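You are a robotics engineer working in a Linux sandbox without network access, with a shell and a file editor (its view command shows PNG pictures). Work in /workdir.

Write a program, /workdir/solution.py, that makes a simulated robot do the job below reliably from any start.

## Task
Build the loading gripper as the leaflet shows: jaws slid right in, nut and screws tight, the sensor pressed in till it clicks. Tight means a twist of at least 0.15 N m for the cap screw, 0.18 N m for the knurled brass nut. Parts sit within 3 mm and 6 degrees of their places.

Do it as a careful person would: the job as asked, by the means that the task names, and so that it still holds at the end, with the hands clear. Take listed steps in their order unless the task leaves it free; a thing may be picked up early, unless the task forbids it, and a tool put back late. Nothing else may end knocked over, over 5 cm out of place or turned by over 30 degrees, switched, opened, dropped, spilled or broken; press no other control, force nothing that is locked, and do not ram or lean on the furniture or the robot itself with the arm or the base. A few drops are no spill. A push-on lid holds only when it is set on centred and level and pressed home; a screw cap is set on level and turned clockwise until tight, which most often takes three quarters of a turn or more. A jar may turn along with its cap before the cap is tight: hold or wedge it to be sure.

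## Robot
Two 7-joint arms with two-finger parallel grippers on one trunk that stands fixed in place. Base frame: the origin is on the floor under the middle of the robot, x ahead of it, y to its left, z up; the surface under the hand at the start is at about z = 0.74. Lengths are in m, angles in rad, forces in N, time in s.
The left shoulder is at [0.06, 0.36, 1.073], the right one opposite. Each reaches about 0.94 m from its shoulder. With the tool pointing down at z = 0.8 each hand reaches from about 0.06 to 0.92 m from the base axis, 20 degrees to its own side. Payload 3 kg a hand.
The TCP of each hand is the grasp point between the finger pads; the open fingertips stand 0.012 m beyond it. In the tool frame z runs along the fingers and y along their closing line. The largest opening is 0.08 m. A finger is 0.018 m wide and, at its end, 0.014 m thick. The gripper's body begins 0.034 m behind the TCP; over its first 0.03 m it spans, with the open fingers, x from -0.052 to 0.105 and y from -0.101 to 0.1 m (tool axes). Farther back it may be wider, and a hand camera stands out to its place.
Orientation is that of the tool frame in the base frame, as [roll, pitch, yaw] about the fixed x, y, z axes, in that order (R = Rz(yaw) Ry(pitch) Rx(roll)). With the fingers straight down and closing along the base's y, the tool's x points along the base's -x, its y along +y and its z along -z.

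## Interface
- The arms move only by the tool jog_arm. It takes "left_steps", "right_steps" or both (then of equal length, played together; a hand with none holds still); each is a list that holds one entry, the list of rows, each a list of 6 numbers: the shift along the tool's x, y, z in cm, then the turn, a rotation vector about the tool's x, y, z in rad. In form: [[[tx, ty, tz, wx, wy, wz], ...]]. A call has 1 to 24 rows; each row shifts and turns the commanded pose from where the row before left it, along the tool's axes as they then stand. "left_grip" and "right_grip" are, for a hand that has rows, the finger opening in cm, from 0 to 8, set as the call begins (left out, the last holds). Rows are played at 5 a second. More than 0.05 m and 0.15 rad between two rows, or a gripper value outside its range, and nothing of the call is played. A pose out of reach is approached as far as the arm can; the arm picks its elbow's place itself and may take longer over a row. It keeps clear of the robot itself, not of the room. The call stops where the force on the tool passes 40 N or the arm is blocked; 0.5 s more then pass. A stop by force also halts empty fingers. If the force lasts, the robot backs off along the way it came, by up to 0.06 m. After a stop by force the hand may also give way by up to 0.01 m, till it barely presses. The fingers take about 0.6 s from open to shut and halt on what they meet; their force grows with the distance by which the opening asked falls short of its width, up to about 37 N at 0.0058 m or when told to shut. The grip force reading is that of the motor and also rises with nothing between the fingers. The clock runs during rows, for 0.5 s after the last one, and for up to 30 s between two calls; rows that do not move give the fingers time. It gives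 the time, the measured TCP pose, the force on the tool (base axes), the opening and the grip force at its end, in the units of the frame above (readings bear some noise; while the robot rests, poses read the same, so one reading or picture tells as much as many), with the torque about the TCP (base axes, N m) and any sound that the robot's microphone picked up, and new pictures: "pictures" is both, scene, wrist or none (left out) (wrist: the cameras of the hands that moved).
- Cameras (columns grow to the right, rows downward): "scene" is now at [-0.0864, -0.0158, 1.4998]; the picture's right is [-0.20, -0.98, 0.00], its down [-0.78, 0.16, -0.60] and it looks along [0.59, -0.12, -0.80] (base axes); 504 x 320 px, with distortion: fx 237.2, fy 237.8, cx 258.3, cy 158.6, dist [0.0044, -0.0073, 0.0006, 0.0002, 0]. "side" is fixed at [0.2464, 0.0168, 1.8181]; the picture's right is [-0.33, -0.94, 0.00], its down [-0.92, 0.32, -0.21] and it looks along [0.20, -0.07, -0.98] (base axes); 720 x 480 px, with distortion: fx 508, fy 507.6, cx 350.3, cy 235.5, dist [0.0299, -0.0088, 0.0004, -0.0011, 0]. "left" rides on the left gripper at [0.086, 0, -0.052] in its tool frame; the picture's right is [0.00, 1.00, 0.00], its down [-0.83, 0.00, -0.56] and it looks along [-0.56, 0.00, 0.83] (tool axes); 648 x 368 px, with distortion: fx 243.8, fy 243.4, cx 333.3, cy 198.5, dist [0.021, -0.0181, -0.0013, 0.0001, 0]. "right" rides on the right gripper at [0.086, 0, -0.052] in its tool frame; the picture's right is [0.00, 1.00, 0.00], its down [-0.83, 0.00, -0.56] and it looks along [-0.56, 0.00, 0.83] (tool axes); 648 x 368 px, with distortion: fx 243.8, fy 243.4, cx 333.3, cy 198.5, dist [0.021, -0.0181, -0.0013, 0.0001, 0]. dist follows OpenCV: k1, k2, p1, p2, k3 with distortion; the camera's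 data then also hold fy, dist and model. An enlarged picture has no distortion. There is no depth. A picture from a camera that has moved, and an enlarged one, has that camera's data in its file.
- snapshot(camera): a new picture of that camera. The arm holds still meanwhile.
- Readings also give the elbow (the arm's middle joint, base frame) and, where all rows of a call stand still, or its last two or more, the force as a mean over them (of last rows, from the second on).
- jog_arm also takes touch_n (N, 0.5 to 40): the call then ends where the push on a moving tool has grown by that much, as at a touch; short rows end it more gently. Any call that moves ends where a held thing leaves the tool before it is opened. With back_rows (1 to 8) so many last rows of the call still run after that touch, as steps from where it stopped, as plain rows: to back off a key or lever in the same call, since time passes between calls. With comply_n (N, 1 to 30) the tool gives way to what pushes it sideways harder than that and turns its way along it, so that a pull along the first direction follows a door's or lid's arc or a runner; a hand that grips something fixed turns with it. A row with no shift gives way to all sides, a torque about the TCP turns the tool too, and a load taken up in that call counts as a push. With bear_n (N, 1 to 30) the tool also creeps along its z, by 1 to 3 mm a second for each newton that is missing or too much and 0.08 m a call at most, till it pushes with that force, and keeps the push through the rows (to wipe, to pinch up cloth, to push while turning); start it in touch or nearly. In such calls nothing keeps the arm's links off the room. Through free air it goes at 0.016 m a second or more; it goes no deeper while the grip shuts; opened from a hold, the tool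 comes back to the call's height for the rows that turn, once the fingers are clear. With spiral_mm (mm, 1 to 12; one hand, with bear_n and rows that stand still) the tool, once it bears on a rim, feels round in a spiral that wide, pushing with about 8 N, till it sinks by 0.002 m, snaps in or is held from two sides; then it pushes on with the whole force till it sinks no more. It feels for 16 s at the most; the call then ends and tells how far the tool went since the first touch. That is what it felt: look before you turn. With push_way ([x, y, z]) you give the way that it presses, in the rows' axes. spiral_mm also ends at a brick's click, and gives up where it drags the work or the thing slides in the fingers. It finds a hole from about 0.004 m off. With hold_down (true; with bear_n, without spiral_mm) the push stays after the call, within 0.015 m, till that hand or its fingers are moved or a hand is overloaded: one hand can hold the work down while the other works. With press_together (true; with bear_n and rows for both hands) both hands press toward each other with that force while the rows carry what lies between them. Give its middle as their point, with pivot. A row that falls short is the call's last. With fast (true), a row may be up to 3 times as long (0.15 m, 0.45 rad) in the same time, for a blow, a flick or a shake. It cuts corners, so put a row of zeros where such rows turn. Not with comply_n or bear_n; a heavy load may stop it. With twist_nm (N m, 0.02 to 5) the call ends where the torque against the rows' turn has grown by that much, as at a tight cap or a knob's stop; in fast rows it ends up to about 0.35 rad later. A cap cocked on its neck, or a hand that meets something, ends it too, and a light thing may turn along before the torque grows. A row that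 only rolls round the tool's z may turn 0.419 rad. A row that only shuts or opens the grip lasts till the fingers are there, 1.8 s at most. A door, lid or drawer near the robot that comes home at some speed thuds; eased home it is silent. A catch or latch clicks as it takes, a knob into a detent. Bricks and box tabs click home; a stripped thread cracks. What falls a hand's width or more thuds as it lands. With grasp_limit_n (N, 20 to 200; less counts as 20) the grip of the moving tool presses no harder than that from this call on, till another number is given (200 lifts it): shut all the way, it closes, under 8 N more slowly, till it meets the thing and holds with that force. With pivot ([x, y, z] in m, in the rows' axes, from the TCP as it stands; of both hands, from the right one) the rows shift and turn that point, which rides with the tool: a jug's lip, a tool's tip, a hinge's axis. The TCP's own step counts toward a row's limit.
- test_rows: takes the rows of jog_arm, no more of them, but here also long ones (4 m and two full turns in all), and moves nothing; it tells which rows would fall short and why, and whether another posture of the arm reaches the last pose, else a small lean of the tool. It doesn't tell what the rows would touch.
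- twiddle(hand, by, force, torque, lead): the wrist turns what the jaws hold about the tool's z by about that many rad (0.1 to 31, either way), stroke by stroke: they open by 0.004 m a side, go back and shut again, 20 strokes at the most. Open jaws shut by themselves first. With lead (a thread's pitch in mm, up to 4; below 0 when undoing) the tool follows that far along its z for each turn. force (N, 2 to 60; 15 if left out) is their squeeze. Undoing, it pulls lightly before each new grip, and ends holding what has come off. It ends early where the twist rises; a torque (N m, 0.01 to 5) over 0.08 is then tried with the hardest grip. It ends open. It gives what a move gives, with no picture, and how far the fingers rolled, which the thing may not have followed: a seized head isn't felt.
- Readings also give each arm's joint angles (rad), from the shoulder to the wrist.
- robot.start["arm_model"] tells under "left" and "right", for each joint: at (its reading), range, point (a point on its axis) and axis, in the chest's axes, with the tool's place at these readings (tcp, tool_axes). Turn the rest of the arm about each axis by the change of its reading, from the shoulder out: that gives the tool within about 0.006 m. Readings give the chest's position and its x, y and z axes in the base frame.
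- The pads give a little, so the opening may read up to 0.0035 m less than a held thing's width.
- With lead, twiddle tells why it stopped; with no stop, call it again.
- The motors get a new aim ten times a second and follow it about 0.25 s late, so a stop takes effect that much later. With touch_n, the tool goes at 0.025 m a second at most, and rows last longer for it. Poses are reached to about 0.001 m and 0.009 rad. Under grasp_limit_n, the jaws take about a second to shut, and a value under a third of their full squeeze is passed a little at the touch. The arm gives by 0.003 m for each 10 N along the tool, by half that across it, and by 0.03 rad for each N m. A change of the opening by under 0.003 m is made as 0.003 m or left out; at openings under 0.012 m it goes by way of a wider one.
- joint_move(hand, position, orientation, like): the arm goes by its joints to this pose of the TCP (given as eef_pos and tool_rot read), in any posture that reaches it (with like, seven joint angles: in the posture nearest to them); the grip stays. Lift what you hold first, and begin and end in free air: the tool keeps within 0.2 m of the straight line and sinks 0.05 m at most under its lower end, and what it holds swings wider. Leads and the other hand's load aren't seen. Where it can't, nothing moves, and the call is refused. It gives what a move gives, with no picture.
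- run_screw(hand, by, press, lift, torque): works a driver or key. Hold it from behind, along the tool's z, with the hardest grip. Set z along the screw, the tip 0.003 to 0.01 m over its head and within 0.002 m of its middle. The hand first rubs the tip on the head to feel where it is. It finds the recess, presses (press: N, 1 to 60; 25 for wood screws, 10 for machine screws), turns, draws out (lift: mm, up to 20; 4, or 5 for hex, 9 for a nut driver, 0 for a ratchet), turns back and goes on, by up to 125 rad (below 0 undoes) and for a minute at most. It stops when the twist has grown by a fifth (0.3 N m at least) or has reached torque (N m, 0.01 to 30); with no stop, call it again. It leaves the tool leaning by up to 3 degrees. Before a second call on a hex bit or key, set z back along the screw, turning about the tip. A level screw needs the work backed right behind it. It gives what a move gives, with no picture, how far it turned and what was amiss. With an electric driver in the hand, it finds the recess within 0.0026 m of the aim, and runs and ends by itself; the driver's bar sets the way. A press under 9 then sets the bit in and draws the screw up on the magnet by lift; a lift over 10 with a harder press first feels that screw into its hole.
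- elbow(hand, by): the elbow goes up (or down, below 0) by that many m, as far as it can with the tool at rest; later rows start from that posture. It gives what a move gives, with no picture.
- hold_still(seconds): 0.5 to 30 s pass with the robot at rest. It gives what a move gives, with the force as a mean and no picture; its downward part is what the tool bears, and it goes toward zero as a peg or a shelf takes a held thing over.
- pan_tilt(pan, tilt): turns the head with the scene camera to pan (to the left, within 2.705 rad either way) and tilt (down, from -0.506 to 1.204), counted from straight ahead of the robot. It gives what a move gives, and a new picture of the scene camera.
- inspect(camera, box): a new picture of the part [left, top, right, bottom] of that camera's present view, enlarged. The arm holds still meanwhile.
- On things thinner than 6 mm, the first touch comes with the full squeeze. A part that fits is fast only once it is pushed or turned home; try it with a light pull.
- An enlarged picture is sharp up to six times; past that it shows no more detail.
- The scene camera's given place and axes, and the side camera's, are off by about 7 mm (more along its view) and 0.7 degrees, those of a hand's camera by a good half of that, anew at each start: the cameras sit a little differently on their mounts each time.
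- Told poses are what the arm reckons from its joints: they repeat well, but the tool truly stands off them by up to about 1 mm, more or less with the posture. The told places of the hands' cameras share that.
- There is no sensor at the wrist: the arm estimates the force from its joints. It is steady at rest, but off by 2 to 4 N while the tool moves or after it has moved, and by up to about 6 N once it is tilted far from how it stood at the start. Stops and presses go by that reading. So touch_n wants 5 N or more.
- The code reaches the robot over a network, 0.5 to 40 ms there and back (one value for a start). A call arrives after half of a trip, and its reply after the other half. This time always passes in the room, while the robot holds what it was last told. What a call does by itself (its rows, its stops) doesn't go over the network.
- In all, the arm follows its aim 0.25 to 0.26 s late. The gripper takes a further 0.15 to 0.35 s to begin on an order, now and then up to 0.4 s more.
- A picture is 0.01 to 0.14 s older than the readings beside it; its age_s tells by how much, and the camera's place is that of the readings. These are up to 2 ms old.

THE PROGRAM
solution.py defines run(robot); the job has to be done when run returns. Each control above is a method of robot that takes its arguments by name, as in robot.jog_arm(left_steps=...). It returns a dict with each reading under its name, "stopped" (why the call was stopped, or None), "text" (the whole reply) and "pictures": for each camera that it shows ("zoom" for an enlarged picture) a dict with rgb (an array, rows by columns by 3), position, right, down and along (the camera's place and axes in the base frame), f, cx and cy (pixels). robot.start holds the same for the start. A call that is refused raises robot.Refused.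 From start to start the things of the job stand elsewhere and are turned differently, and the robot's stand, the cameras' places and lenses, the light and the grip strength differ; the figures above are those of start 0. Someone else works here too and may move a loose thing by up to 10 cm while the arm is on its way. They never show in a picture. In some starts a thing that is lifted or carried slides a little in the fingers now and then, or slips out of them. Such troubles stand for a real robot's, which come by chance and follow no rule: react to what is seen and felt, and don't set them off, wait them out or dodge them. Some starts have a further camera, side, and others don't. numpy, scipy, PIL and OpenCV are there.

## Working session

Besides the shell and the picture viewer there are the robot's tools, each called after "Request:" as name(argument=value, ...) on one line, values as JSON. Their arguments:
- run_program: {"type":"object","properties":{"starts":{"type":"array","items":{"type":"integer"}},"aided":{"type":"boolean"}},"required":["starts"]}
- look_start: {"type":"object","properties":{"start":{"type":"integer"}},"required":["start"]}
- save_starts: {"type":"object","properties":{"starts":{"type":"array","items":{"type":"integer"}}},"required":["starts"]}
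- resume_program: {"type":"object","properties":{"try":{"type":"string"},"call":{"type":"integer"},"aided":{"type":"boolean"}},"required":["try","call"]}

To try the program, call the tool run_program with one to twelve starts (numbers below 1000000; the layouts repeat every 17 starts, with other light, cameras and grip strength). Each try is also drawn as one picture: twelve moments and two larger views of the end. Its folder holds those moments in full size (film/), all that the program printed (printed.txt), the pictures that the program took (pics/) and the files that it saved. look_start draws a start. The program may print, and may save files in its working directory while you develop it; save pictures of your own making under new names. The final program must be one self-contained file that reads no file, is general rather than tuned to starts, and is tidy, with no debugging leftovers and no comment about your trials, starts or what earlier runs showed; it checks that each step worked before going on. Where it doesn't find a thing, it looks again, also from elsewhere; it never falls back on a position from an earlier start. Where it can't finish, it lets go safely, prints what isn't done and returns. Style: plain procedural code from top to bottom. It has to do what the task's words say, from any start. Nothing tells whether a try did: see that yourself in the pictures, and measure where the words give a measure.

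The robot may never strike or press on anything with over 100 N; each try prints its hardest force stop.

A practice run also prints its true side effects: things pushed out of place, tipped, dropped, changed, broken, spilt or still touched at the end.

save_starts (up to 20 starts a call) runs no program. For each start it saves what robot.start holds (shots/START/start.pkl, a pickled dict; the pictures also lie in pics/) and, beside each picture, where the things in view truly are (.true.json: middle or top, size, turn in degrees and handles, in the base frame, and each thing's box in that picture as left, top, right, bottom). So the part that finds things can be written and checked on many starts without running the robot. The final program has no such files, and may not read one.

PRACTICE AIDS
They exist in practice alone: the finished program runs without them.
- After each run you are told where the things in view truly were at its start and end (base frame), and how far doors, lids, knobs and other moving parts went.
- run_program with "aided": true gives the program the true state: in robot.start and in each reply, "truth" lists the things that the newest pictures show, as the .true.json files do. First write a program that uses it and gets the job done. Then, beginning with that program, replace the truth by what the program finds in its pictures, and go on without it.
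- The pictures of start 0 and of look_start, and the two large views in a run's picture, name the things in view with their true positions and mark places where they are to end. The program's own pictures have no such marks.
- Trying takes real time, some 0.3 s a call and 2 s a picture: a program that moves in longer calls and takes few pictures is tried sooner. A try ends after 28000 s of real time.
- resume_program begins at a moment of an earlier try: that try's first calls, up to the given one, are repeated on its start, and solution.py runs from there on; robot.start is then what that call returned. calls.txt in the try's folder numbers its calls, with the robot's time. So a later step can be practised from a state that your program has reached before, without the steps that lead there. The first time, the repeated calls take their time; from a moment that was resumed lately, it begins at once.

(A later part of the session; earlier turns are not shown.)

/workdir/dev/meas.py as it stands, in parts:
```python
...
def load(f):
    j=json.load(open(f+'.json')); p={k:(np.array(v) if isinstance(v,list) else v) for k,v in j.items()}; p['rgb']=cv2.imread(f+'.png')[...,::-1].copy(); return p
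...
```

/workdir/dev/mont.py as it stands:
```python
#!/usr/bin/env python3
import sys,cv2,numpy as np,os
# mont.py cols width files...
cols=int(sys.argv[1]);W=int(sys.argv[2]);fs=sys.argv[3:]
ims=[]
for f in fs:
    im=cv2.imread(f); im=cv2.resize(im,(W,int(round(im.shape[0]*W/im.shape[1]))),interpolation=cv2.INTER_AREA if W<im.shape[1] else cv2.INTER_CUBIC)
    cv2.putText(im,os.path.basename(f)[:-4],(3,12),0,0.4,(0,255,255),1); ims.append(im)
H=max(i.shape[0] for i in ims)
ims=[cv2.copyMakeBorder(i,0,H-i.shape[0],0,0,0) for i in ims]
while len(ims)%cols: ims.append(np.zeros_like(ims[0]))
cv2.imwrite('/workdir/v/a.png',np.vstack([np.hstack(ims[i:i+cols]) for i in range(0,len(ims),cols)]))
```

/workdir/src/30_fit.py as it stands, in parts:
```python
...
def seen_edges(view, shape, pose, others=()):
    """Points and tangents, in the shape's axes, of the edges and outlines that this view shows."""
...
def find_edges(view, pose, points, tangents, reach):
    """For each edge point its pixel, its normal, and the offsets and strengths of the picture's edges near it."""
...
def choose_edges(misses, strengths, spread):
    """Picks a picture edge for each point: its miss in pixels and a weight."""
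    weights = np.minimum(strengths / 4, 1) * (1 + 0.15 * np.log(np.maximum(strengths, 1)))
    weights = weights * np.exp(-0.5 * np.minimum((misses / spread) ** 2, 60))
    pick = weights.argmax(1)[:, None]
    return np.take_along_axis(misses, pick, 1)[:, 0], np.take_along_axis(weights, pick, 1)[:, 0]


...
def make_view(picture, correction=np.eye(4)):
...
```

Request:
run_program(starts=[1,3,4,5,6,9,11,12,13,15,16], aided=true)

```text
start 1: the program ran to its end; ended at 16 s after 12 calls; force stops 0; side effects: none; picture: runs/012_start1/film.png
truly, at the start (base frame, m): base jaw middle [0.539, 0.157, 0.757], turned -8.0 degrees; gripper finger middle [0.377, -0.058, 0.765], turned -38.0 degrees; base jaw middle [0.629, 0.215, 0.757], turned 20.0 degrees; gripper finger middle [0.423, 0.118, 0.765], turned -130.0 degrees; base jaw middle [0.531, 0.312, 0.757], turned 8.0 degrees; gripper finger middle [0.417, 0.189, 0.765], turned -171.0 degrees; bronze ring middle [0.528, 0.233, 0.752], turned 86.0 degrees; blue buffer middle [0.297, 0.086, 0.747], turned 153.0 degrees; pusher star middle [0.472, -0.126, 0.747], turned 3.0 degrees; cap screw middle [0.38, -0.196, 0.745], turned -62.0 degrees; cap screw middle [0.52, -0.226, 0.746], turned 42.0 degrees; cap screw middle [0.364, -0.386, 0.745], turned 150.0 degrees; knurled brass nut middle [0.352, -0.259, 0.746], turned 121.0 degrees; green sensor middle [0.514, -0.464, 0.749], turned 54.0 degrees; cross-handled hex key middle [0.579, -0.168, 0.798], turned -83.0 degrees; screw rack middle [0.46, -0.29, 0.754], turned -90.0 degrees
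truly, at the end (base frame, m): base jaw middle [0.539, 0.157, 0.757], turned -8.0 degrees; gripper finger middle [0.377, -0.058, 0.765], turned -38.0 degrees; base jaw middle [0.629, 0.215, 0.757], turned 20.0 degrees; gripper finger middle [0.423, 0.118, 0.765], turned -130.0 degrees; base jaw middle [0.531, 0.312, 0.757], turned 8.0 degrees; gripper finger middle [0.417, 0.189, 0.765], turned -171.0 degrees; bronze ring middle [0.528, 0.233, 0.752], turned 86.0 degrees; blue buffer middle [0.297, 0.086, 0.747], turned 153.0 degrees; pusher star middle [0.472, -0.126, 0.747], turned 3.0 degrees; cap screw middle [0.38, -0.196, 0.745], turned -62.0 degrees; cap screw middle [0.52, -0.226, 0.746], turned 42.0 degrees; cap screw middle [0.364, -0.386, 0.745], turned 150.0 degrees; knurled brass nut middle [0.352, -0.259, 0.746], turned 121.0 degrees; green sensor middle [0.514, -0.464, 0.749], turned 54.0 degrees; screw rack middle [0.46, -0.29, 0.754], turned -90.0 degrees; cross-handled hex key middle [0.579, -0.168, 0.798], turned -83.0 degrees

start 3: the program ran to its end; ended at 15 s after 12 calls; force stops 0; side effects: none; picture: runs/012_start3/film.png
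truly, at the start (base frame, m): base jaw middle [0.641, 0.177, 0.757], turned -14.0 degrees; gripper finger middle [0.715, 0.382, 0.765], turned -167.0 degrees; base jaw middle [0.559, 0.26, 0.757], turned 139.0 degrees; gripper finger middle [0.485, 0.207, 0.765], turned -114.0 degrees; base jaw middle [0.713, 0.456, 0.757], turned -78.0 degrees; gripper finger middle [0.484, 0.412, 0.765], turned 161.0 degrees; bronze ring middle [0.586, 0.434, 0.752], turned 11.0 degrees; blue buffer middle [0.705, 0.208, 0.747], turned 62.0 degrees; pusher star middle [0.455, 0.095, 0.747], turned 0.0 degrees; cap screw middle [0.71, -0.098, 0.745], turned -106.0 degrees; cap screw middle [0.611, -0.043, 0.745], turned 132.0 degrees; cap screw middle [0.647, -0.183, 0.745], turned -136.0 degrees; knurled brass nut middle [0.498, -0.29, 0.746], turned -168.0 degrees; green sensor middle [0.67, -0.275, 0.749], turned -92.0 degrees; cross-handled hex key middle [0.735, -0.178, 0.798], turned -107.0 degrees; screw rack middle [0.56, -0.19, 0.754], turned -90.0 degrees
truly, at the end (base frame, m): base jaw middle [0.641, 0.177, 0.757], turned -14.0 degrees; gripper finger middle [0.715, 0.382, 0.765], turned -167.0 degrees; base jaw middle [0.559, 0.26, 0.757], turned 139.0 degrees; gripper finger middle [0.485, 0.207, 0.765], turned -114.0 degrees; base jaw middle [0.713, 0.456, 0.757], turned -78.0 degrees; gripper finger middle [0.484, 0.412, 0.765], turned 161.0 degrees; bronze ring middle [0.586, 0.434, 0.752], turned 11.0 degrees; blue buffer middle [0.705, 0.208, 0.747], turned 62.0 degrees; pusher star middle [0.455, 0.095, 0.747], turned 0.0 degrees; cap screw middle [0.71, -0.098, 0.745], turned -106.0 degrees; cap screw middle [0.611, -0.043, 0.745], turned 132.0 degrees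; cap screw middle [0.647, -0.183, 0.745], turned -136.0 degrees; knurled brass nut middle [0.498, -0.29, 0.746], turned -168.0 degrees; green sensor middle [0.67, -0.275, 0.749], turned -92.0 degrees; plated sleeve middle [0.475, -0.61, 0.769], turned -16.0 degrees; plated sleeve middle [0.547, -0.61, 0.769], turned 95.0 degrees

start 4: the program ran to its end; ended at 17 s after 12 calls; force stops 0; side effects: none; picture: runs/012_start4/film.png
truly, at the start (base frame, m): base jaw middle [0.384, 0.07, 0.757], turned -88.0 degrees; gripper finger middle [0.507, 0.298, 0.765], turned 8.0 degrees; base jaw middle [0.531, 0.108, 0.757], turned 159.0 degrees; gripper finger middle [0.588, 0.275, 0.765], turned 43.0 degrees; base jaw middle [0.444, 0.185, 0.757], turned 35.0 degrees; gripper finger middle [0.647, 0.041, 0.765], turned 8.0 degrees; bronze ring middle [0.339, -0.043, 0.752], turned -17.0 degrees; blue buffer middle [0.447, 0.103, 0.747], turned 119.0 degrees; pusher star middle [0.443, -0.163, 0.747], turned 49.0 degrees; cap screw middle [0.447, -0.256, 0.745], turned -163.0 degrees; cap screw middle [0.407, -0.265, 0.745], turned 176.0 degrees; cap screw middle [0.381, -0.331, 0.745], turned 145.0 degrees; knurled brass nut middle [0.508, -0.484, 0.746], turned -153.0 degrees; green sensor middle [0.591, -0.375, 0.749], turned -63.0 degrees; cross-handled hex key middle [0.605, -0.249, 0.798], turned -67.0 degrees; screw rack middle [0.51, -0.34, 0.754], turned -90.0 degrees
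truly, at the end (base frame, m): base jaw middle [0.384, 0.07, 0.757], turned -88.0 degrees; gripper finger middle [0.507, 0.298, 0.765], turned 8.0 degrees; base jaw middle [0.531, 0.108, 0.757], turned 159.0 degrees; gripper finger middle [0.588, 0.275, 0.765], turned 43.0 degrees; base jaw middle [0.444, 0.185, 0.757], turned 35.0 degrees; gripper finger middle [0.647, 0.041, 0.765], turned 8.0 degrees; bronze ring middle [0.339, -0.043, 0.752], turned -17.0 degrees; blue buffer middle [0.447, 0.103, 0.747], turned 119.0 degrees; pusher star middle [0.443, -0.163, 0.747], turned 49.0 degrees; cap screw middle [0.447, -0.256, 0.745], turned -163.0 degrees; cap screw middle [0.407, -0.265, 0.745], turned 176.0 degrees; cap screw middle [0.381, -0.331, 0.745], turned 145.0 degrees; knurled brass nut middle [0.508, -0.484, 0.746], turned -153.0 degrees; green sensor middle [0.591, -0.375, 0.749], turned -63.0 degrees; screw rack middle [0.51, -0.34, 0.754], turned -90.0 degrees; cross-handled hex key middle [0.605, -0.249, 0.798], turned -67.0 degrees

start 5: the program ran to its end; ended at 16 s after 12 calls; force stops 0; side effects: none; picture: runs/012_start5/film.png
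truly, at the start (base frame, m): base jaw middle [0.516, 0.146, 0.757], turned -11.0 degrees; gripper finger middle [0.6, 0.119, 0.765], turned -161.0 degrees; base jaw middle [0.559, 0.23, 0.757], turned 167.0 degrees; gripper finger middle [0.389, 0.344, 0.765], turned 172.0 degrees; base jaw middle [0.485, 0.367, 0.757], turned -144.0 degrees; gripper finger middle [0.557, 0.332, 0.765], turned -109.0 degrees; bronze ring middle [0.418, 0.139, 0.752], turned -71.0 degrees; blue buffer middle [0.615, 0.055, 0.747], turned 1.0 degrees; pusher star middle [0.41, -0.128, 0.747], turned 26.0 degrees; cap screw middle [0.498, -0.161, 0.745], turned 126.0 degrees; cap screw middle [0.613, -0.138, 0.745], turned 55.0 degrees; cap screw middle [0.402, -0.396, 0.745], turned 25.0 degrees; knurled brass nut middle [0.295, -0.232, 0.746], turned 130.0 degrees; green sensor middle [0.527, -0.451, 0.749], turned -61.0 degrees; cross-handled hex key middle [0.579, -0.313, 0.798], turned -83.0 degrees; key stand middle [0.579, -0.313, 0.76], turned -83.0 degrees
truly, at the end (base frame, m): base jaw middle [0.516, 0.146, 0.757], turned -11.0 degrees; gripper finger middle [0.6, 0.119, 0.765], turned -161.0 degrees; base jaw middle [0.559, 0.23, 0.757], turned 167.0 degrees; gripper finger middle [0.389, 0.344, 0.765], turned 172.0 degrees; base jaw middle [0.485, 0.367, 0.757], turned -144.0 degrees; gripper finger middle [0.557, 0.332, 0.765], turned -109.0 degrees; bronze ring middle [0.418, 0.139, 0.752], turned -71.0 degrees; blue buffer middle [0.615, 0.055, 0.747], turned 1.0 degrees; pusher star middle [0.41, -0.128, 0.747], turned 26.0 degrees; cap screw middle [0.498, -0.161, 0.745], turned 126.0 degrees; cap screw middle [0.613, -0.138, 0.745], turned 55.0 degrees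; cap screw middle [0.402, -0.396, 0.745], turned 25.0 degrees; knurled brass nut middle [0.295, -0.232, 0.746], turned 130.0 degrees; green sensor middle [0.527, -0.451, 0.749], turned -61.0 degrees; cross-handled hex key middle [0.579, -0.313, 0.798], turned -83.0 degrees; screw rack middle [0.46, -0.29, 0.754], turned -90.0 degrees

start 6: the program ran to its end; ended at 17 s after 12 calls; force stops 0; side effects: none; picture: runs/012_start6/film.png
truly, at the start (base frame, m): base jaw middle [0.627, 0.225, 0.757], turned 115.0 degrees; gripper finger middle [0.593, -0.064, 0.765], turned -29.0 degrees; base jaw middle [0.342, 0.261, 0.757], turned 112.0 degrees; gripper finger middle [0.616, 0.314, 0.765], turned -178.0 degrees; base jaw middle [0.404, 0.431, 0.757], turned 88.0 degrees; gripper finger middle [0.662, 0.148, 0.765], turned 169.0 degrees; bronze ring middle [0.486, -0.09, 0.752], turned -116.0 degrees; blue buffer middle [0.381, -0.042, 0.747], turned -143.0 degrees; pusher star middle [0.413, -0.321, 0.747], turned 169.0 degrees; cap screw middle [0.582, -0.126, 0.745], turned 10.0 degrees; cap screw middle [0.458, -0.215, 0.745], turned 120.0 degrees; cap screw middle [0.616, -0.29, 0.745], turned -46.0 degrees; knurled brass nut middle [0.412, -0.247, 0.746], turned 2.0 degrees; green sensor middle [0.718, -0.293, 0.749], turned 15.0 degrees; cross-handled hex key middle [0.685, -0.189, 0.798], turned -98.0 degrees; screw rack middle [0.51, -0.24, 0.754], turned -90.0 degrees
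truly, at the end (base frame, m): base jaw middle [0.627, 0.225, 0.757], turned 115.0 degrees; gripper finger middle [0.593, -0.064, 0.765], turned -29.0 degrees; base jaw middle [0.342, 0.261, 0.757], turned 112.0 degrees; gripper finger middle [0.616, 0.314, 0.765], turned -178.0 degrees; base jaw middle [0.404, 0.431, 0.757], turned 88.0 degrees; gripper finger middle [0.662, 0.148, 0.765], turned 169.0 degrees; bronze ring middle [0.486, -0.09, 0.752], turned -116.0 degrees; blue buffer middle [0.381, -0.042, 0.747], turned -143.0 degrees; pusher star middle [0.413, -0.321, 0.747], turned 169.0 degrees; cap screw middle [0.582, -0.126, 0.745], turned 10.0 degrees; cap screw middle [0.458, -0.215, 0.745], turned 120.0 degrees; cap screw middle [0.616, -0.29, 0.745], turned -46.0 degrees; knurled brass nut middle [0.412, -0.247, 0.746], turned 2.0 degrees; green sensor middle [0.718, -0.293, 0.749], turned 15.0 degrees; plated sleeve middle [0.425, -0.66, 0.769], turned -16.0 degrees; plated sleeve middle [0.497, -0.66, 0.769], turned 95.0 degrees

start 9: the program ran to its end; ended at 17 s after 12 calls; force stops 0; side effects: none; picture: runs/012_start9/film.png
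truly, at the start (base frame, m): base jaw middle [0.502, -0.045, 0.757], turned -41.0 degrees; gripper finger middle [0.643, 0.128, 0.765], turned 154.0 degrees; base jaw middle [0.714, 0.06, 0.757], turned -142.0 degrees; gripper finger middle [0.557, 0.144, 0.765], turned -158.0 degrees; base jaw middle [0.54, 0.26, 0.757], turned -98.0 degrees; gripper finger middle [0.681, 0.201, 0.765], turned 0.0 degrees; bronze ring middle [0.398, 0.026, 0.752], turned -139.0 degrees; blue buffer middle [0.416, -0.047, 0.747], turned 64.0 degrees; pusher star middle [0.663, -0.224, 0.747], turned -155.0 degrees; cap screw middle [0.459, -0.165, 0.745], turned -169.0 degrees; cap screw middle [0.485, -0.24, 0.745], turned 177.0 degrees; cap screw middle [0.393, -0.235, 0.745], turned 141.0 degrees; knurled brass nut middle [0.497, -0.514, 0.746], turned -154.0 degrees; green sensor middle [0.517, -0.445, 0.749], turned 159.0 degrees; cross-handled hex key middle [0.629, -0.372, 0.798], turned -83.0 degrees; screw rack middle [0.56, -0.34, 0.754], turned -90.0 degrees
truly, at the end (base frame, m): base jaw middle [0.502, -0.045, 0.757], turned -41.0 degrees; gripper finger middle [0.643, 0.128, 0.765], turned 154.0 degrees; base jaw middle [0.714, 0.06, 0.757], turned -142.0 degrees; gripper finger middle [0.557, 0.144, 0.765], turned -158.0 degrees; base jaw middle [0.54, 0.26, 0.757], turned -98.0 degrees; gripper finger middle [0.681, 0.201, 0.765], turned 0.0 degrees; bronze ring middle [0.398, 0.026, 0.752], turned -139.0 degrees; blue buffer middle [0.416, -0.047, 0.747], turned 64.0 degrees; pusher star middle [0.663, -0.224, 0.747], turned -155.0 degrees; cap screw middle [0.459, -0.165, 0.745], turned -169.0 degrees; cap screw middle [0.485, -0.24, 0.745], turned 177.0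 degrees; cap screw middle [0.393, -0.235, 0.745], turned 141.0 degrees; knurled brass nut middle [0.497, -0.514, 0.746], turned -154.0 degrees; green sensor middle [0.517, -0.445, 0.749], turned 159.0 degrees; cross-handled hex key middle [0.629, -0.372, 0.798], turned -83.0 degrees; screw rack middle [0.56, -0.34, 0.754], turned -90.0 degrees

start 11: the program ran to its end; ended at 16 s after 12 calls; force stops 0; side effects: none; picture: runs/012_start11/film.png
truly, at the start (base frame, m): base jaw middle [0.394, 0.006, 0.757], turned -101.0 degrees; gripper finger middle [0.55, 0.095, 0.765], turned 25.0 degrees; base jaw middle [0.409, 0.292, 0.757], turned -89.0 degrees; gripper finger middle [0.347, 0.267, 0.765], turned -56.0 degrees; base jaw middle [0.405, 0.207, 0.757], turned -85.0 degrees; gripper finger middle [0.541, 0.299, 0.765], turned 31.0 degrees; bronze ring middle [0.43, 0.388, 0.752], turned -77.0 degrees; blue buffer middle [0.471, 0.217, 0.747], turned 9.0 degrees; pusher star middle [0.331, 0.136, 0.747], turned 88.0 degrees; cap screw middle [0.55, -0.207, 0.745], turned 154.0 degrees; cap screw middle [0.311, -0.215, 0.745], turned 40.0 degrees; cap screw middle [0.402, -0.254, 0.745], turned 179.0 degrees; knurled brass nut middle [0.358, -0.355, 0.746], turned 75.0 degrees; green sensor middle [0.458, -0.419, 0.749], turned -147.0 degrees; cross-handled hex key middle [0.594, -0.295, 0.798], turned -55.0 degrees; key stand middle [0.594, -0.295, 0.76], turned -55.0 degrees
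truly, at the end (base frame, m): base jaw middle [0.394, 0.006, 0.757], turned -101.0 degrees; gripper finger middle [0.55, 0.095, 0.765], turned 25.0 degrees; base jaw middle [0.409, 0.292, 0.757], turned -89.0 degrees; gripper finger middle [0.347, 0.267, 0.765], turned -56.0 degrees; base jaw middle [0.405, 0.207, 0.757], turned -85.0 degrees; gripper finger middle [0.541, 0.299, 0.765], turned 31.0 degrees; bronze ring middle [0.43, 0.388, 0.752], turned -77.0 degrees; blue buffer middle [0.471, 0.217, 0.747], turned 9.0 degrees; pusher star middle [0.331, 0.136, 0.747], turned 88.0 degrees; cap screw middle [0.55, -0.207, 0.745], turned 154.0 degrees; cap screw middle [0.311, -0.215, 0.745], turned 40.0 degrees; cap screw middle [0.402, -0.254, 0.745], turned 179.0 degrees; knurled brass nut middle [0.358, -0.355, 0.746], turned 75.0 degrees; green sensor middle [0.458, -0.419, 0.749], turned -147.0 degrees; cross-handled hex key middle [0.594, -0.295, 0.798], turned -55.0 degrees; screw rack middle [0.46, -0.29, 0.754], turned -90.0 degrees

start 12: the program ran to its end; ended at 17 s after 12 calls; force stops 0; side effects: none; picture: runs/012_start12/film.png
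truly, at the start (base frame, m): base jaw middle [0.519, 0.221, 0.757], turned -50.0 degrees; gripper finger middle [0.59, 0.311, 0.765], turned -111.0 degrees; base jaw middle [0.719, 0.268, 0.757], turned 60.0 degrees; gripper finger middle [0.421, 0.179, 0.765], turned -96.0 degrees; base jaw middle [0.664, 0.211, 0.757], turned 179.0 degrees; gripper finger middle [0.683, 0.13, 0.765], turned 75.0 degrees; bronze ring middle [0.429, 0.257, 0.752], turned -57.0 degrees; blue buffer middle [0.408, 0.073, 0.747], turned 129.0 degrees; pusher star middle [0.592, 0.128, 0.747], turned -104.0 degrees; cap screw middle [0.606, -0.174, 0.746], turned -157.0 degrees; cap screw middle [0.408, -0.097, 0.745], turned 154.0 degrees; cap screw middle [0.496, -0.204, 0.745], turned -101.0 degrees; knurled brass nut middle [0.44, -0.189, 0.746], turned 155.0 degrees; green sensor middle [0.682, -0.357, 0.749], turned -57.0 degrees; cross-handled hex key middle [0.677, -0.276, 0.798], turned -91.0 degrees; key stand middle [0.677, -0.276, 0.76], turned -91.0 degrees
truly, at the end (base frame, m): base jaw middle [0.519, 0.221, 0.757], turned -50.0 degrees; gripper finger middle [0.59, 0.311, 0.765], turned -111.0 degrees; base jaw middle [0.719, 0.268, 0.757], turned 60.0 degrees; gripper finger middle [0.421, 0.179, 0.765], turned -96.0 degrees; base jaw middle [0.664, 0.211, 0.757], turned 179.0 degrees; gripper finger middle [0.683, 0.13, 0.765], turned 75.0 degrees; bronze ring middle [0.429, 0.257, 0.752], turned -57.0 degrees; blue buffer middle [0.408, 0.073, 0.747], turned 129.0 degrees; pusher star middle [0.592, 0.128, 0.747], turned -104.0 degrees; cap screw middle [0.606, -0.174, 0.746], turned -157.0 degrees; cap screw middle [0.408, -0.097, 0.745], turned 154.0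 degrees; cap screw middle [0.496, -0.204, 0.745], turned -101.0 degrees; knurled brass nut middle [0.44, -0.189, 0.746], turned 155.0 degrees; green sensor middle [0.682, -0.357, 0.749], turned -57.0 degrees; screw rack middle [0.56, -0.29, 0.754], turned -90.0 degrees; cross-handled hex key middle [0.677, -0.276, 0.798], turned -91.0 degrees

start 13: the program ran to its end; ended at 17 s after 12 calls; force stops 0; side effects: none; picture: runs/012_start13/film.png
truly, at the start (base frame, m): base jaw middle [0.545, 0.159, 0.757], turned 64.0 degrees; gripper finger middle [0.513, -0.091, 0.765], turned -157.0 degrees; base jaw middle [0.49, 0.188, 0.757], turned 93.0 degrees; gripper finger middle [0.765, 0.38, 0.765], turned -27.0 degrees; base jaw middle [0.444, 0.401, 0.757], turned -90.0 degrees; gripper finger middle [0.675, 0.287, 0.765], turned -157.0 degrees; bronze ring middle [0.361, 0.117, 0.752], turned -122.0 degrees; blue buffer middle [0.458, 0.049, 0.747], turned 100.0 degrees; pusher star middle [0.372, -0.095, 0.747], turned 147.0 degrees; cap screw middle [0.591, -0.093, 0.745], turned -169.0 degrees; cap screw middle [0.655, -0.195, 0.745], turned -133.0 degrees; cap screw middle [0.425, -0.243, 0.745], turned 151.0 degrees; knurled brass nut middle [0.416, -0.194, 0.746], turned 44.0 degrees; green sensor middle [0.499, -0.398, 0.749], turned 74.0 degrees; cross-handled hex key middle [0.67, -0.096, 0.798], turned -54.0 degrees; key stand middle [0.67, -0.096, 0.76], turned -54.0 degrees
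truly, at the end (base frame, m): base jaw middle [0.545, 0.159, 0.757], turned 64.0 degrees; gripper finger middle [0.513, -0.091, 0.765], turned -157.0 degrees; base jaw middle [0.49, 0.188, 0.757], turned 93.0 degrees; gripper finger middle [0.765, 0.38, 0.765], turned -27.0 degrees; base jaw middle [0.444, 0.401, 0.757], turned -90.0 degrees; gripper finger middle [0.675, 0.287, 0.765], turned -157.0 degrees; bronze ring middle [0.361, 0.117, 0.752], turned -122.0 degrees; blue buffer middle [0.458, 0.049, 0.747], turned 100.0 degrees; pusher star middle [0.372, -0.095, 0.747], turned 147.0 degrees; cap screw middle [0.591, -0.093, 0.745], turned -169.0 degrees; cap screw middle [0.655, -0.195, 0.745], turned -133.0 degrees; cap screw middle [0.425, -0.243, 0.745], turned 151.0 degrees; knurled brass nut middle [0.416, -0.194, 0.746], turned 44.0 degrees; green sensor middle [0.499, -0.398, 0.749], turned 74.0 degrees; plated sleeve middle [0.425, -0.66, 0.769], turned -16.0 degrees; plated sleeve middle [0.497, -0.66, 0.769], turned 95.0 degrees

start 15: the program ran to its end; ended at 15 s after 12 calls; force stops 0; side effects: none; picture: runs/012_start15/film.png
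truly, at the start (base frame, m): base jaw middle [0.572, 0.258, 0.757], turned -153.0 degrees; gripper finger middle [0.682, 0.122, 0.765], turned 97.0 degrees; base jaw middle [0.388, 0.295, 0.757], turned 155.0 degrees; gripper finger middle [0.49, 0.181, 0.765], turned 138.0 degrees; base jaw middle [0.454, 0.455, 0.757], turned -10.0 degrees; gripper finger middle [0.615, 0.139, 0.765], turned -32.0 degrees; bronze ring middle [0.671, 0.261, 0.752], turned 127.0 degrees; blue buffer middle [0.522, 0.322, 0.747], turned -17.0 degrees; pusher star middle [0.42, 0.073, 0.747], turned 145.0 degrees; cap screw middle [0.637, -0.129, 0.745], turned -139.0 degrees; cap screw middle [0.404, -0.174, 0.745], turned 160.0 degrees; cap screw middle [0.563, -0.228, 0.746], turned 175.0 degrees; knurled brass nut middle [0.396, -0.284, 0.746], turned -59.0 degrees; green sensor middle [0.546, -0.369, 0.749], turned -162.0 degrees; cross-handled hex key middle [0.659, -0.22, 0.798], turned -75.0 degrees; key stand middle [0.659, -0.22, 0.76], turned -75.0 degrees
truly, at the end (base frame, m): base jaw middle [0.572, 0.258, 0.757], turned -153.0 degrees; gripper finger middle [0.682, 0.122, 0.765], turned 97.0 degrees; base jaw middle [0.388, 0.295, 0.757], turned 155.0 degrees; gripper finger middle [0.49, 0.181, 0.765], turned 138.0 degrees; base jaw middle [0.454, 0.455, 0.757], turned -10.0 degrees; gripper finger middle [0.615, 0.139, 0.765], turned -32.0 degrees; bronze ring middle [0.671, 0.261, 0.752], turned 127.0 degrees; blue buffer middle [0.522, 0.322, 0.747], turned -17.0 degrees; pusher star middle [0.42, 0.073, 0.747], turned 145.0 degrees; cap screw middle [0.637, -0.129, 0.745], turned -139.0 degrees; cap screw middle [0.404, -0.174, 0.745], turned 160.0 degrees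; cap screw middle [0.563, -0.228, 0.746], turned 175.0 degrees; knurled brass nut middle [0.396, -0.284, 0.746], turned -59.0 degrees; green sensor middle [0.546, -0.369, 0.749], turned -162.0 degrees; plated sleeve middle [0.425, -0.66, 0.769], turned -16.0 degrees; plated sleeve middle [0.497, -0.66, 0.769], turned 95.0 degrees

start 16: the program ran to its end; ended at 16 s after 12 calls; force stops 0; side effects: none; picture: runs/012_start16/film.png
truly, at the start (base frame, m): base jaw middle [0.406, 0.193, 0.757], turned -170.0 degrees; gripper finger middle [0.384, 0.413, 0.765], turned 119.0 degrees; base jaw middle [0.46, 0.289, 0.757], turned 178.0 degrees; gripper finger middle [0.564, 0.314, 0.765], turned -55.0 degrees; base jaw middle [0.48, 0.369, 0.757], turned 82.0 degrees; gripper finger middle [0.709, 0.323, 0.765], turned 16.0 degrees; bronze ring middle [0.482, 0.158, 0.752], turned 74.0 degrees; blue buffer middle [0.468, 0.102, 0.747], turned 62.0 degrees; pusher star middle [0.376, -0.053, 0.747], turned 157.0 degrees; cap screw middle [0.56, -0.159, 0.745], turned -105.0 degrees; cap screw middle [0.477, -0.109, 0.763], turned -79.0 degrees; cap screw middle [0.496, -0.286, 0.745], turned 135.0 degrees; knurled brass nut middle [0.482, -0.391, 0.746], turned 89.0 degrees; green sensor middle [0.647, -0.354, 0.749], turned 154.0 degrees; cross-handled hex key middle [0.639, -0.154, 0.798], turned -114.0 degrees; key stand middle [0.639, -0.154, 0.76], turned -114.0 degrees
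truly, at the end (base frame, m): base jaw middle [0.406, 0.193, 0.757], turned -170.0 degrees; gripper finger middle [0.384, 0.413, 0.765], turned 119.0 degrees; base jaw middle [0.46, 0.289, 0.757], turned 178.0 degrees; gripper finger middle [0.564, 0.314, 0.765], turned -55.0 degrees; base jaw middle [0.48, 0.369, 0.757], turned 82.0 degrees; gripper finger middle [0.709, 0.323, 0.765], turned 16.0 degrees; bronze ring middle [0.482, 0.158, 0.752], turned 74.0 degrees; blue buffer middle [0.468, 0.102, 0.747], turned 62.0 degrees; pusher star middle [0.376, -0.053, 0.747], turned 157.0 degrees; cap screw middle [0.56, -0.159, 0.745], turned -105.0 degrees; cap screw middle [0.477, -0.109, 0.763], turned -79.0 degrees; cap screw middle [0.496, -0.286, 0.745], turned 135.0 degrees; knurled brass nut middle [0.482, -0.391, 0.746], turned 89.0 degrees; green sensor middle [0.647, -0.354, 0.749], turned 154.0 degrees; plated sleeve middle [0.425, -0.66, 0.769], turned -16.0 degrees; plated sleeve middle [0.497, -0.66, 0.769], turned 95.0 degrees
```

```bash
cd /workdir && ls runs/011_start0 runs/011_start0/pics && python3 -c "
import pickle
o,t=pickle.load(open('runs/011_start0/survey.pkl','rb'))
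print(o[0]['pic']['rgb'].shape,o[0]['pic']['f'],o[0]['pic'].keys())
for x in t: print({k:v for k,v in x.items() if k not in('box',)})
"; dev/mont.py 2 900 runs/011_start0/pics/*zoom.png
```

```text
runs/011_start0:
calls.txt
film
film.png
pics
printed.txt
solution.py
survey.pkl

runs/011_start0/pics:
000_left.json
000_left.png
000_right.json
000_right.png
000_scene.json
000_scene.png
000_side.json
000_side.png
005_zoom.json
005_zoom.png
007_zoom.json
007_zoom.png
011_zoom.json
011_zoom.png
013_zoom.json
013_zoom.png
(372, 648, 3) 390.9 dict_keys(['position', 'right', 'down', 'along', 'f', 'cx', 'cy', 'age_s', 'rgb'])
{'name': 'base jaw', 'centre': [0.61, 0.056, 0.757], 'size': [0.052, 0.026, 0.034], 'yaw': 103.0, 'tilt': 0, 'foot_top_z': [0.74, 0.774]}
{'name': 'gripper finger', 'centre': [0.346, 0.01, 0.765], 'size': [0.047, 0.022, 0.05], 'yaw': -73.0, 'tilt': 0, 'foot_top_z': [0.74, 0.79]}
{'name': 'base jaw', 'centre': [0.527, 0.054, 0.757], 'size': [0.052, 0.026, 0.034], 'yaw': 45.0, 'tilt': 0, 'foot_top_z': [0.74, 0.774]}
{'name': 'gripper finger', 'centre': [0.441, 0.242, 0.765], 'size': [0.047, 0.022, 0.05], 'yaw': -120.0, 'tilt': 0, 'foot_top_z': [0.74, 0.79]}
{'name': 'base jaw', 'centre': [0.513, 0.163, 0.757], 'size': [0.052, 0.026, 0.034], 'yaw': -36.0, 'tilt': 0, 'foot_top_z': [0.74, 0.774]}
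{'name': 'gripper finger', 'centre': [0.522, 0.292, 0.765], 'size': [0.047, 0.022, 0.05], 'yaw': -138.0, 'tilt': 0, 'foot_top_z': [0.74, 0.79]}
{'name': 'bronze ring', 'centre': [0.522, -0.184, 0.752], 'size': [0.032, 0.032, 0.024], 'yaw': 47.0, 'tilt': 0, 'foot_top_z': [0.74, 0.764]}
{'name': 'blue buffer', 'centre': [0.384, 0.171, 0.747], 'size': [0.026, 0.026, 0.014], 'yaw': -87.0, 'tilt': 0, 'foot_top_z': [0.74, 0.754]}
{'name': 'pusher star', 'centre': [0.42, -0.188, 0.747], 'size': [0.081, 0.072, 0.013], 'yaw': -148.0, 'tilt': 0, 'foot_top_z': [0.74, 0.753]}
{'name': 'cap screw', 'centre': [0.588, -0.203, 0.745], 'size': [0.013, 0.013, 0.025], 'yaw': 140.0, 'tilt': 79, 'foot_top_z': [0.735, 0.756]}
{'name': 'cap screw', 'centre': [0.414, -0.303, 0.745], 'size': [0.013, 0.013, 0.025], 'yaw': 37.0, 'tilt': 79, 'foot_top_z': [0.735, 0.756]}
{'name': 'cap screw', 'centre': [0.562, -0.339, 0.745], 'size': [0.013, 0.013, 0.025], 'yaw': 153.0, 'tilt': 79, 'foot_top_z': [0.735, 0.756]}
{'name': 'knurled brass nut', 'centre': [0.442, -0.463, 0.746], 'size': [0.027, 0.027, 0.012], 'yaw': 117.0, 'tilt': 0, 'foot_top_z': [0.74, 0.752]}
{'name': 'green sensor', 'centre': [0.565, -0.5, 0.749], 'size': [0.019, 0.019, 0.046], 'yaw': 10.0, 'tilt': 94, 'foot_top_z': [0.737, 0.762]}
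{'name': 'cross-handled hex key', 'centre': [0.652, -0.345, 0.798], 'size': [0.072, 0.018, 0.105], 'yaw': -83.0, 'tilt': 0, 'foot_top_z': [0.746, 0.851]}
{'name': 'screw rack', 'centre': [0.51, -0.34, 0.754], 'size': [0.17, 0.04, 0.028], 'yaw': -90.0, 'tilt': 0, 'foot_top_z': [0.74, 0.768]}
{'name': 'key stand', 'centre': [0.652, -0.345, 0.76], 'size': [0.05, 0.05, 0.04], 'yaw': -83.0, 'tilt': 0, 'foot_top_z': [0.74, 0.78]}
```

View /workdir/v/a.png

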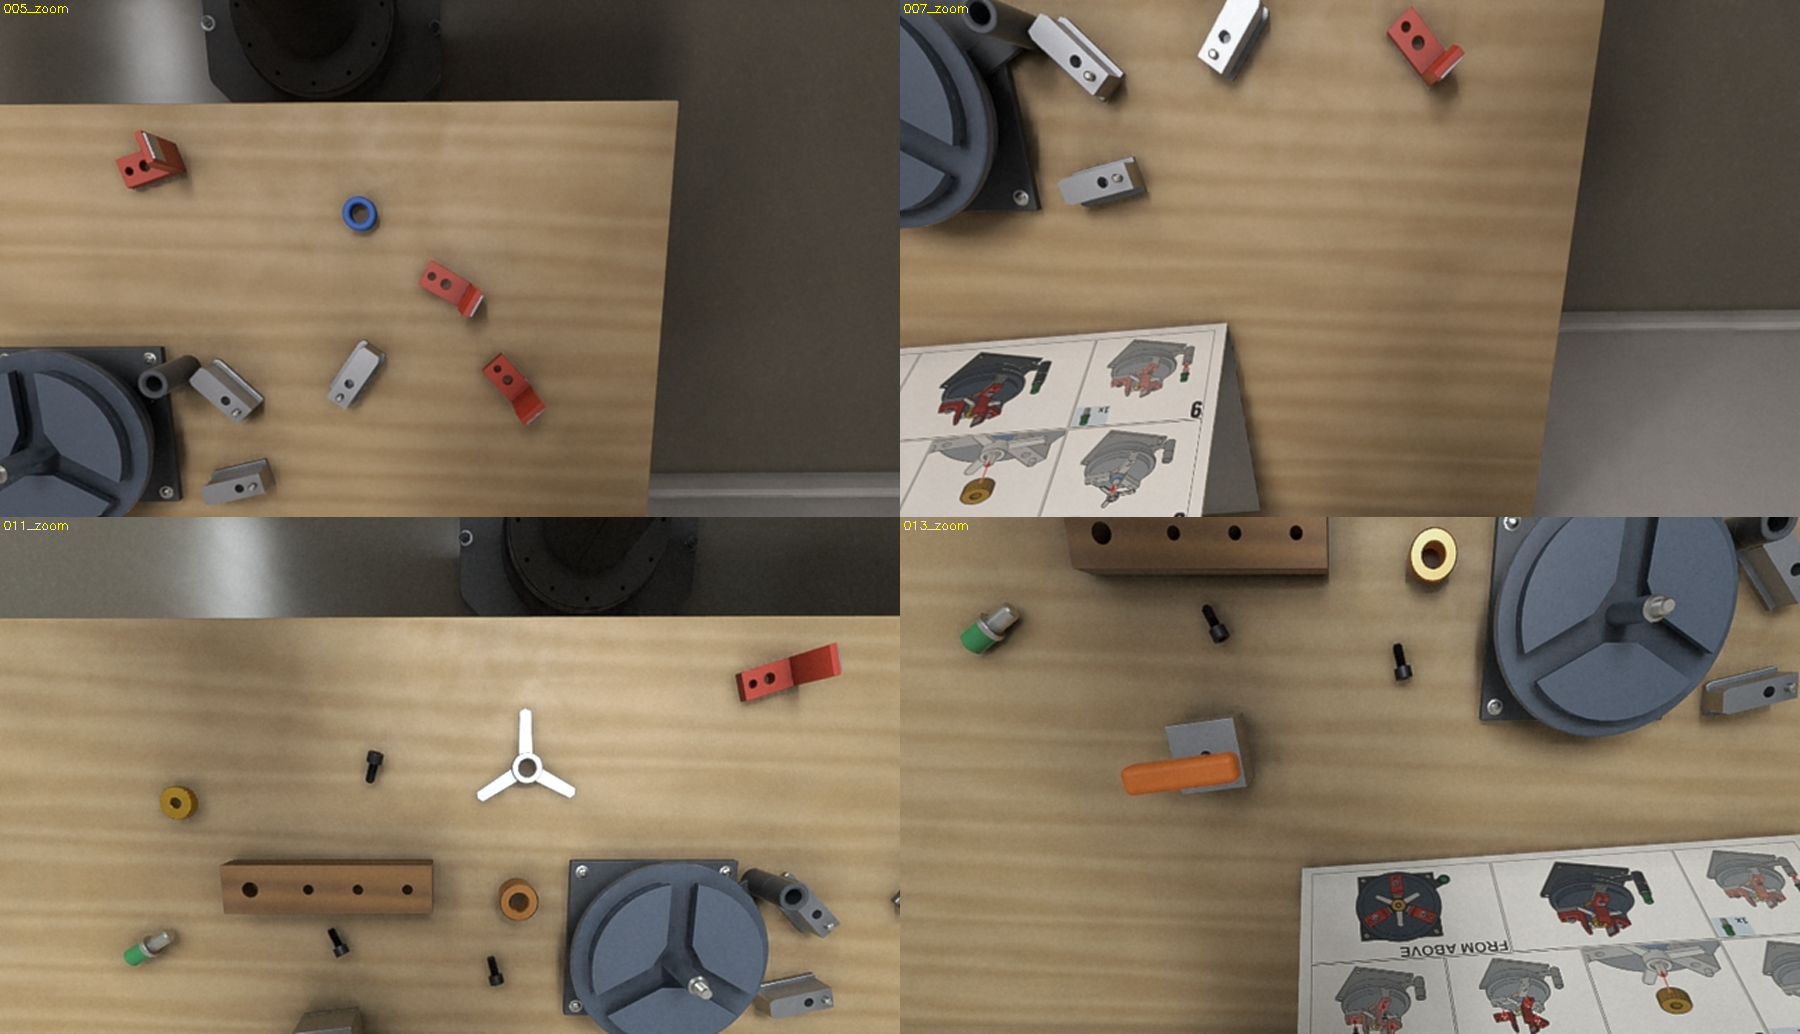

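```bash
cd /workdir && cat > dev/env.py <<'EOF'
import sys,glob,pickle,time,json,os
for f in sorted(glob.glob('/workdir/src/[0-9]*.py')): exec(compile(open(f).read(),f,'exec'))
np.set_printoptions(precision=3,suppress=True,linewidth=170)
NAMES={'base jaw':'jaw','gripper finger':'finger','bronze ring':'ring','blue buffer':'buffer','pusher star':'star','cap screw':'screw','knurled brass nut':'nut','green sensor':'sensor','screw rack':'rack','key stand':'key'}
def survey(n):
    f=sorted(glob.glob(f'/workdir/runs/*_start{n}/survey.pkl'))[-1]
    o,t=pickle.load(open(f,'rb')); vs=[]
    for s in o:
        v=make_view(s['pic']); v.update(hand=s['hand'],tool=s['tool'],opening=0.08); vs.append(v)
    return vs,[(NAMES[x['name']],np.array(x['centre']),x) for x in t if x['name'] in NAMES]
def save(ims,cols,W=None,name='a'):
    if W: ims=[cv2.resize(i,(W,i.shape[0]*W//i.shape[1]),interpolation=cv2.INTER_AREA if W<i.shape[1] else cv2.INTER_CUBIC) for i in ims]
    H=max(i.shape[0] for i in ims); Wm=max(i.shape[1] for i in ims); ims=[cv2.copyMakeBorder(i,0,H-i.shape[0],0,Wm-i.shape[1],0) for i in ims]
    while len(ims)%cols: ims.append(np.zeros_like(ims[0]))
    cv2.imwrite(f'/workdir/v/{name}.png',np.vstack([np.hstack(ims[i:i+cols]) for i in range(0,len(ims),cols)]))
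def overlay(view,items,z=2,others=()):
    im=cv2.resize((255*(view['rgb'][...,::-1]/255)**0.8).astype(np.uint8),None,fx=z,fy=z,interpolation=cv2.INTER_CUBIC)
    for shape,pose in items:
        p,t=seen_edges(view,shape,pose,others)
        if len(p):
            px,n,o,s=find_edges(view,pose,p,t,3); m,w=choose_edges(o,s,1.0)
            for (u,v),mm,ww in zip(px,m,w):
                cv2.circle(im,(int(((u+.5)*z-.5)*16),int(((v+.5)*z-.5)*16)),12,(0,255,0) if abs(mm)<1.5 and ww>.1 else (255,0,255),-1,cv2.LINE_AA,4)
    return im
EOF
cat > dev/t1.py <<'EOF'
exec(open('/workdir/dev/env.py').read())
ims=[]
for n in range(17):
    vs,t=survey(n)
    print(n,[np.median(v['rgb'][100:300].reshape(-1,3),0).astype(int).tolist() for v in vs],np.round([v['noise'] for v in vs],1))
    ims.append(vs[2 if n%2 else 0]['rgb'][...,::-1])
save(ims[1:],4,480)
EOF
python3 dev/t1.py
```

```text
0 [[141, 118, 90], [133, 112, 89], [166, 145, 111], [142, 123, 96]] [1.2 1.2 1.5 1.6]
1 [[128, 102, 78], [138, 117, 87], [139, 114, 83], [153, 127, 92]] [1.  1.  1.1 1.2]
2 [[158, 123, 90], [151, 125, 90], [139, 117, 85], [144, 121, 85]] [1.2 1.2 1.1 1.1]
3 [[143, 123, 88], [133, 115, 84], [168, 143, 109], [143, 120, 90]] [1.  1.  1.1 1. ]
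4 [[150, 131, 102], [141, 127, 101], [157, 134, 104], [169, 143, 110]] [1.9 1.9 1.  1. ]
5 [[134, 111, 87], [133, 115, 87], [155, 136, 105], [145, 127, 95]] [1.  1.1 1.  1. ]
6 [[126, 104, 76], [117, 97, 72], [155, 131, 95], [153, 128, 92]] [1.3 1.4 1.  1. ]
7 [[147, 123, 90], [147, 123, 95], [160, 135, 97], [154, 129, 93]] [1.4 1.4 1.  1. ]
8 [[113, 99, 80], [125, 99, 74], [173, 153, 126], [229, 190, 139]] [1.9 1.9 1.9 1.8]
9 [[172, 142, 98], [149, 124, 89], [176, 142, 96], [161, 128, 89]] [1.1 1.1 1.  1. ]
10 [[126, 103, 78], [122, 106, 81], [127, 106, 79], [128, 107, 78]] [1.  1.1 1.1 1.1]
11 [[155, 130, 104], [139, 125, 99], [176, 147, 112], [175, 146, 108]] [1.9 1.9 1.8 1.9]
12 [[147, 126, 93], [127, 109, 83], [163, 139, 104], [150, 127, 97]] [2.  2.  1.  1.1]
13 [[168, 141, 107], [135, 115, 87], [178, 158, 120], [171, 151, 114]] [1.3 1.4 1.8 1.9]
14 [[163, 130, 93], [147, 120, 90], [126, 100, 71], [139, 110, 78]] [1.3 1.4 1.  1. ]
15 [[132, 109, 82], [124, 102, 77], [167, 140, 102], [152, 125, 90]] [1.1 1.1 1.9 1.9]
16 [[136, 111, 85], [118, 99, 77], [151, 124, 91], [151, 123, 91]] [1.5 1.4 2.  2.1]
```

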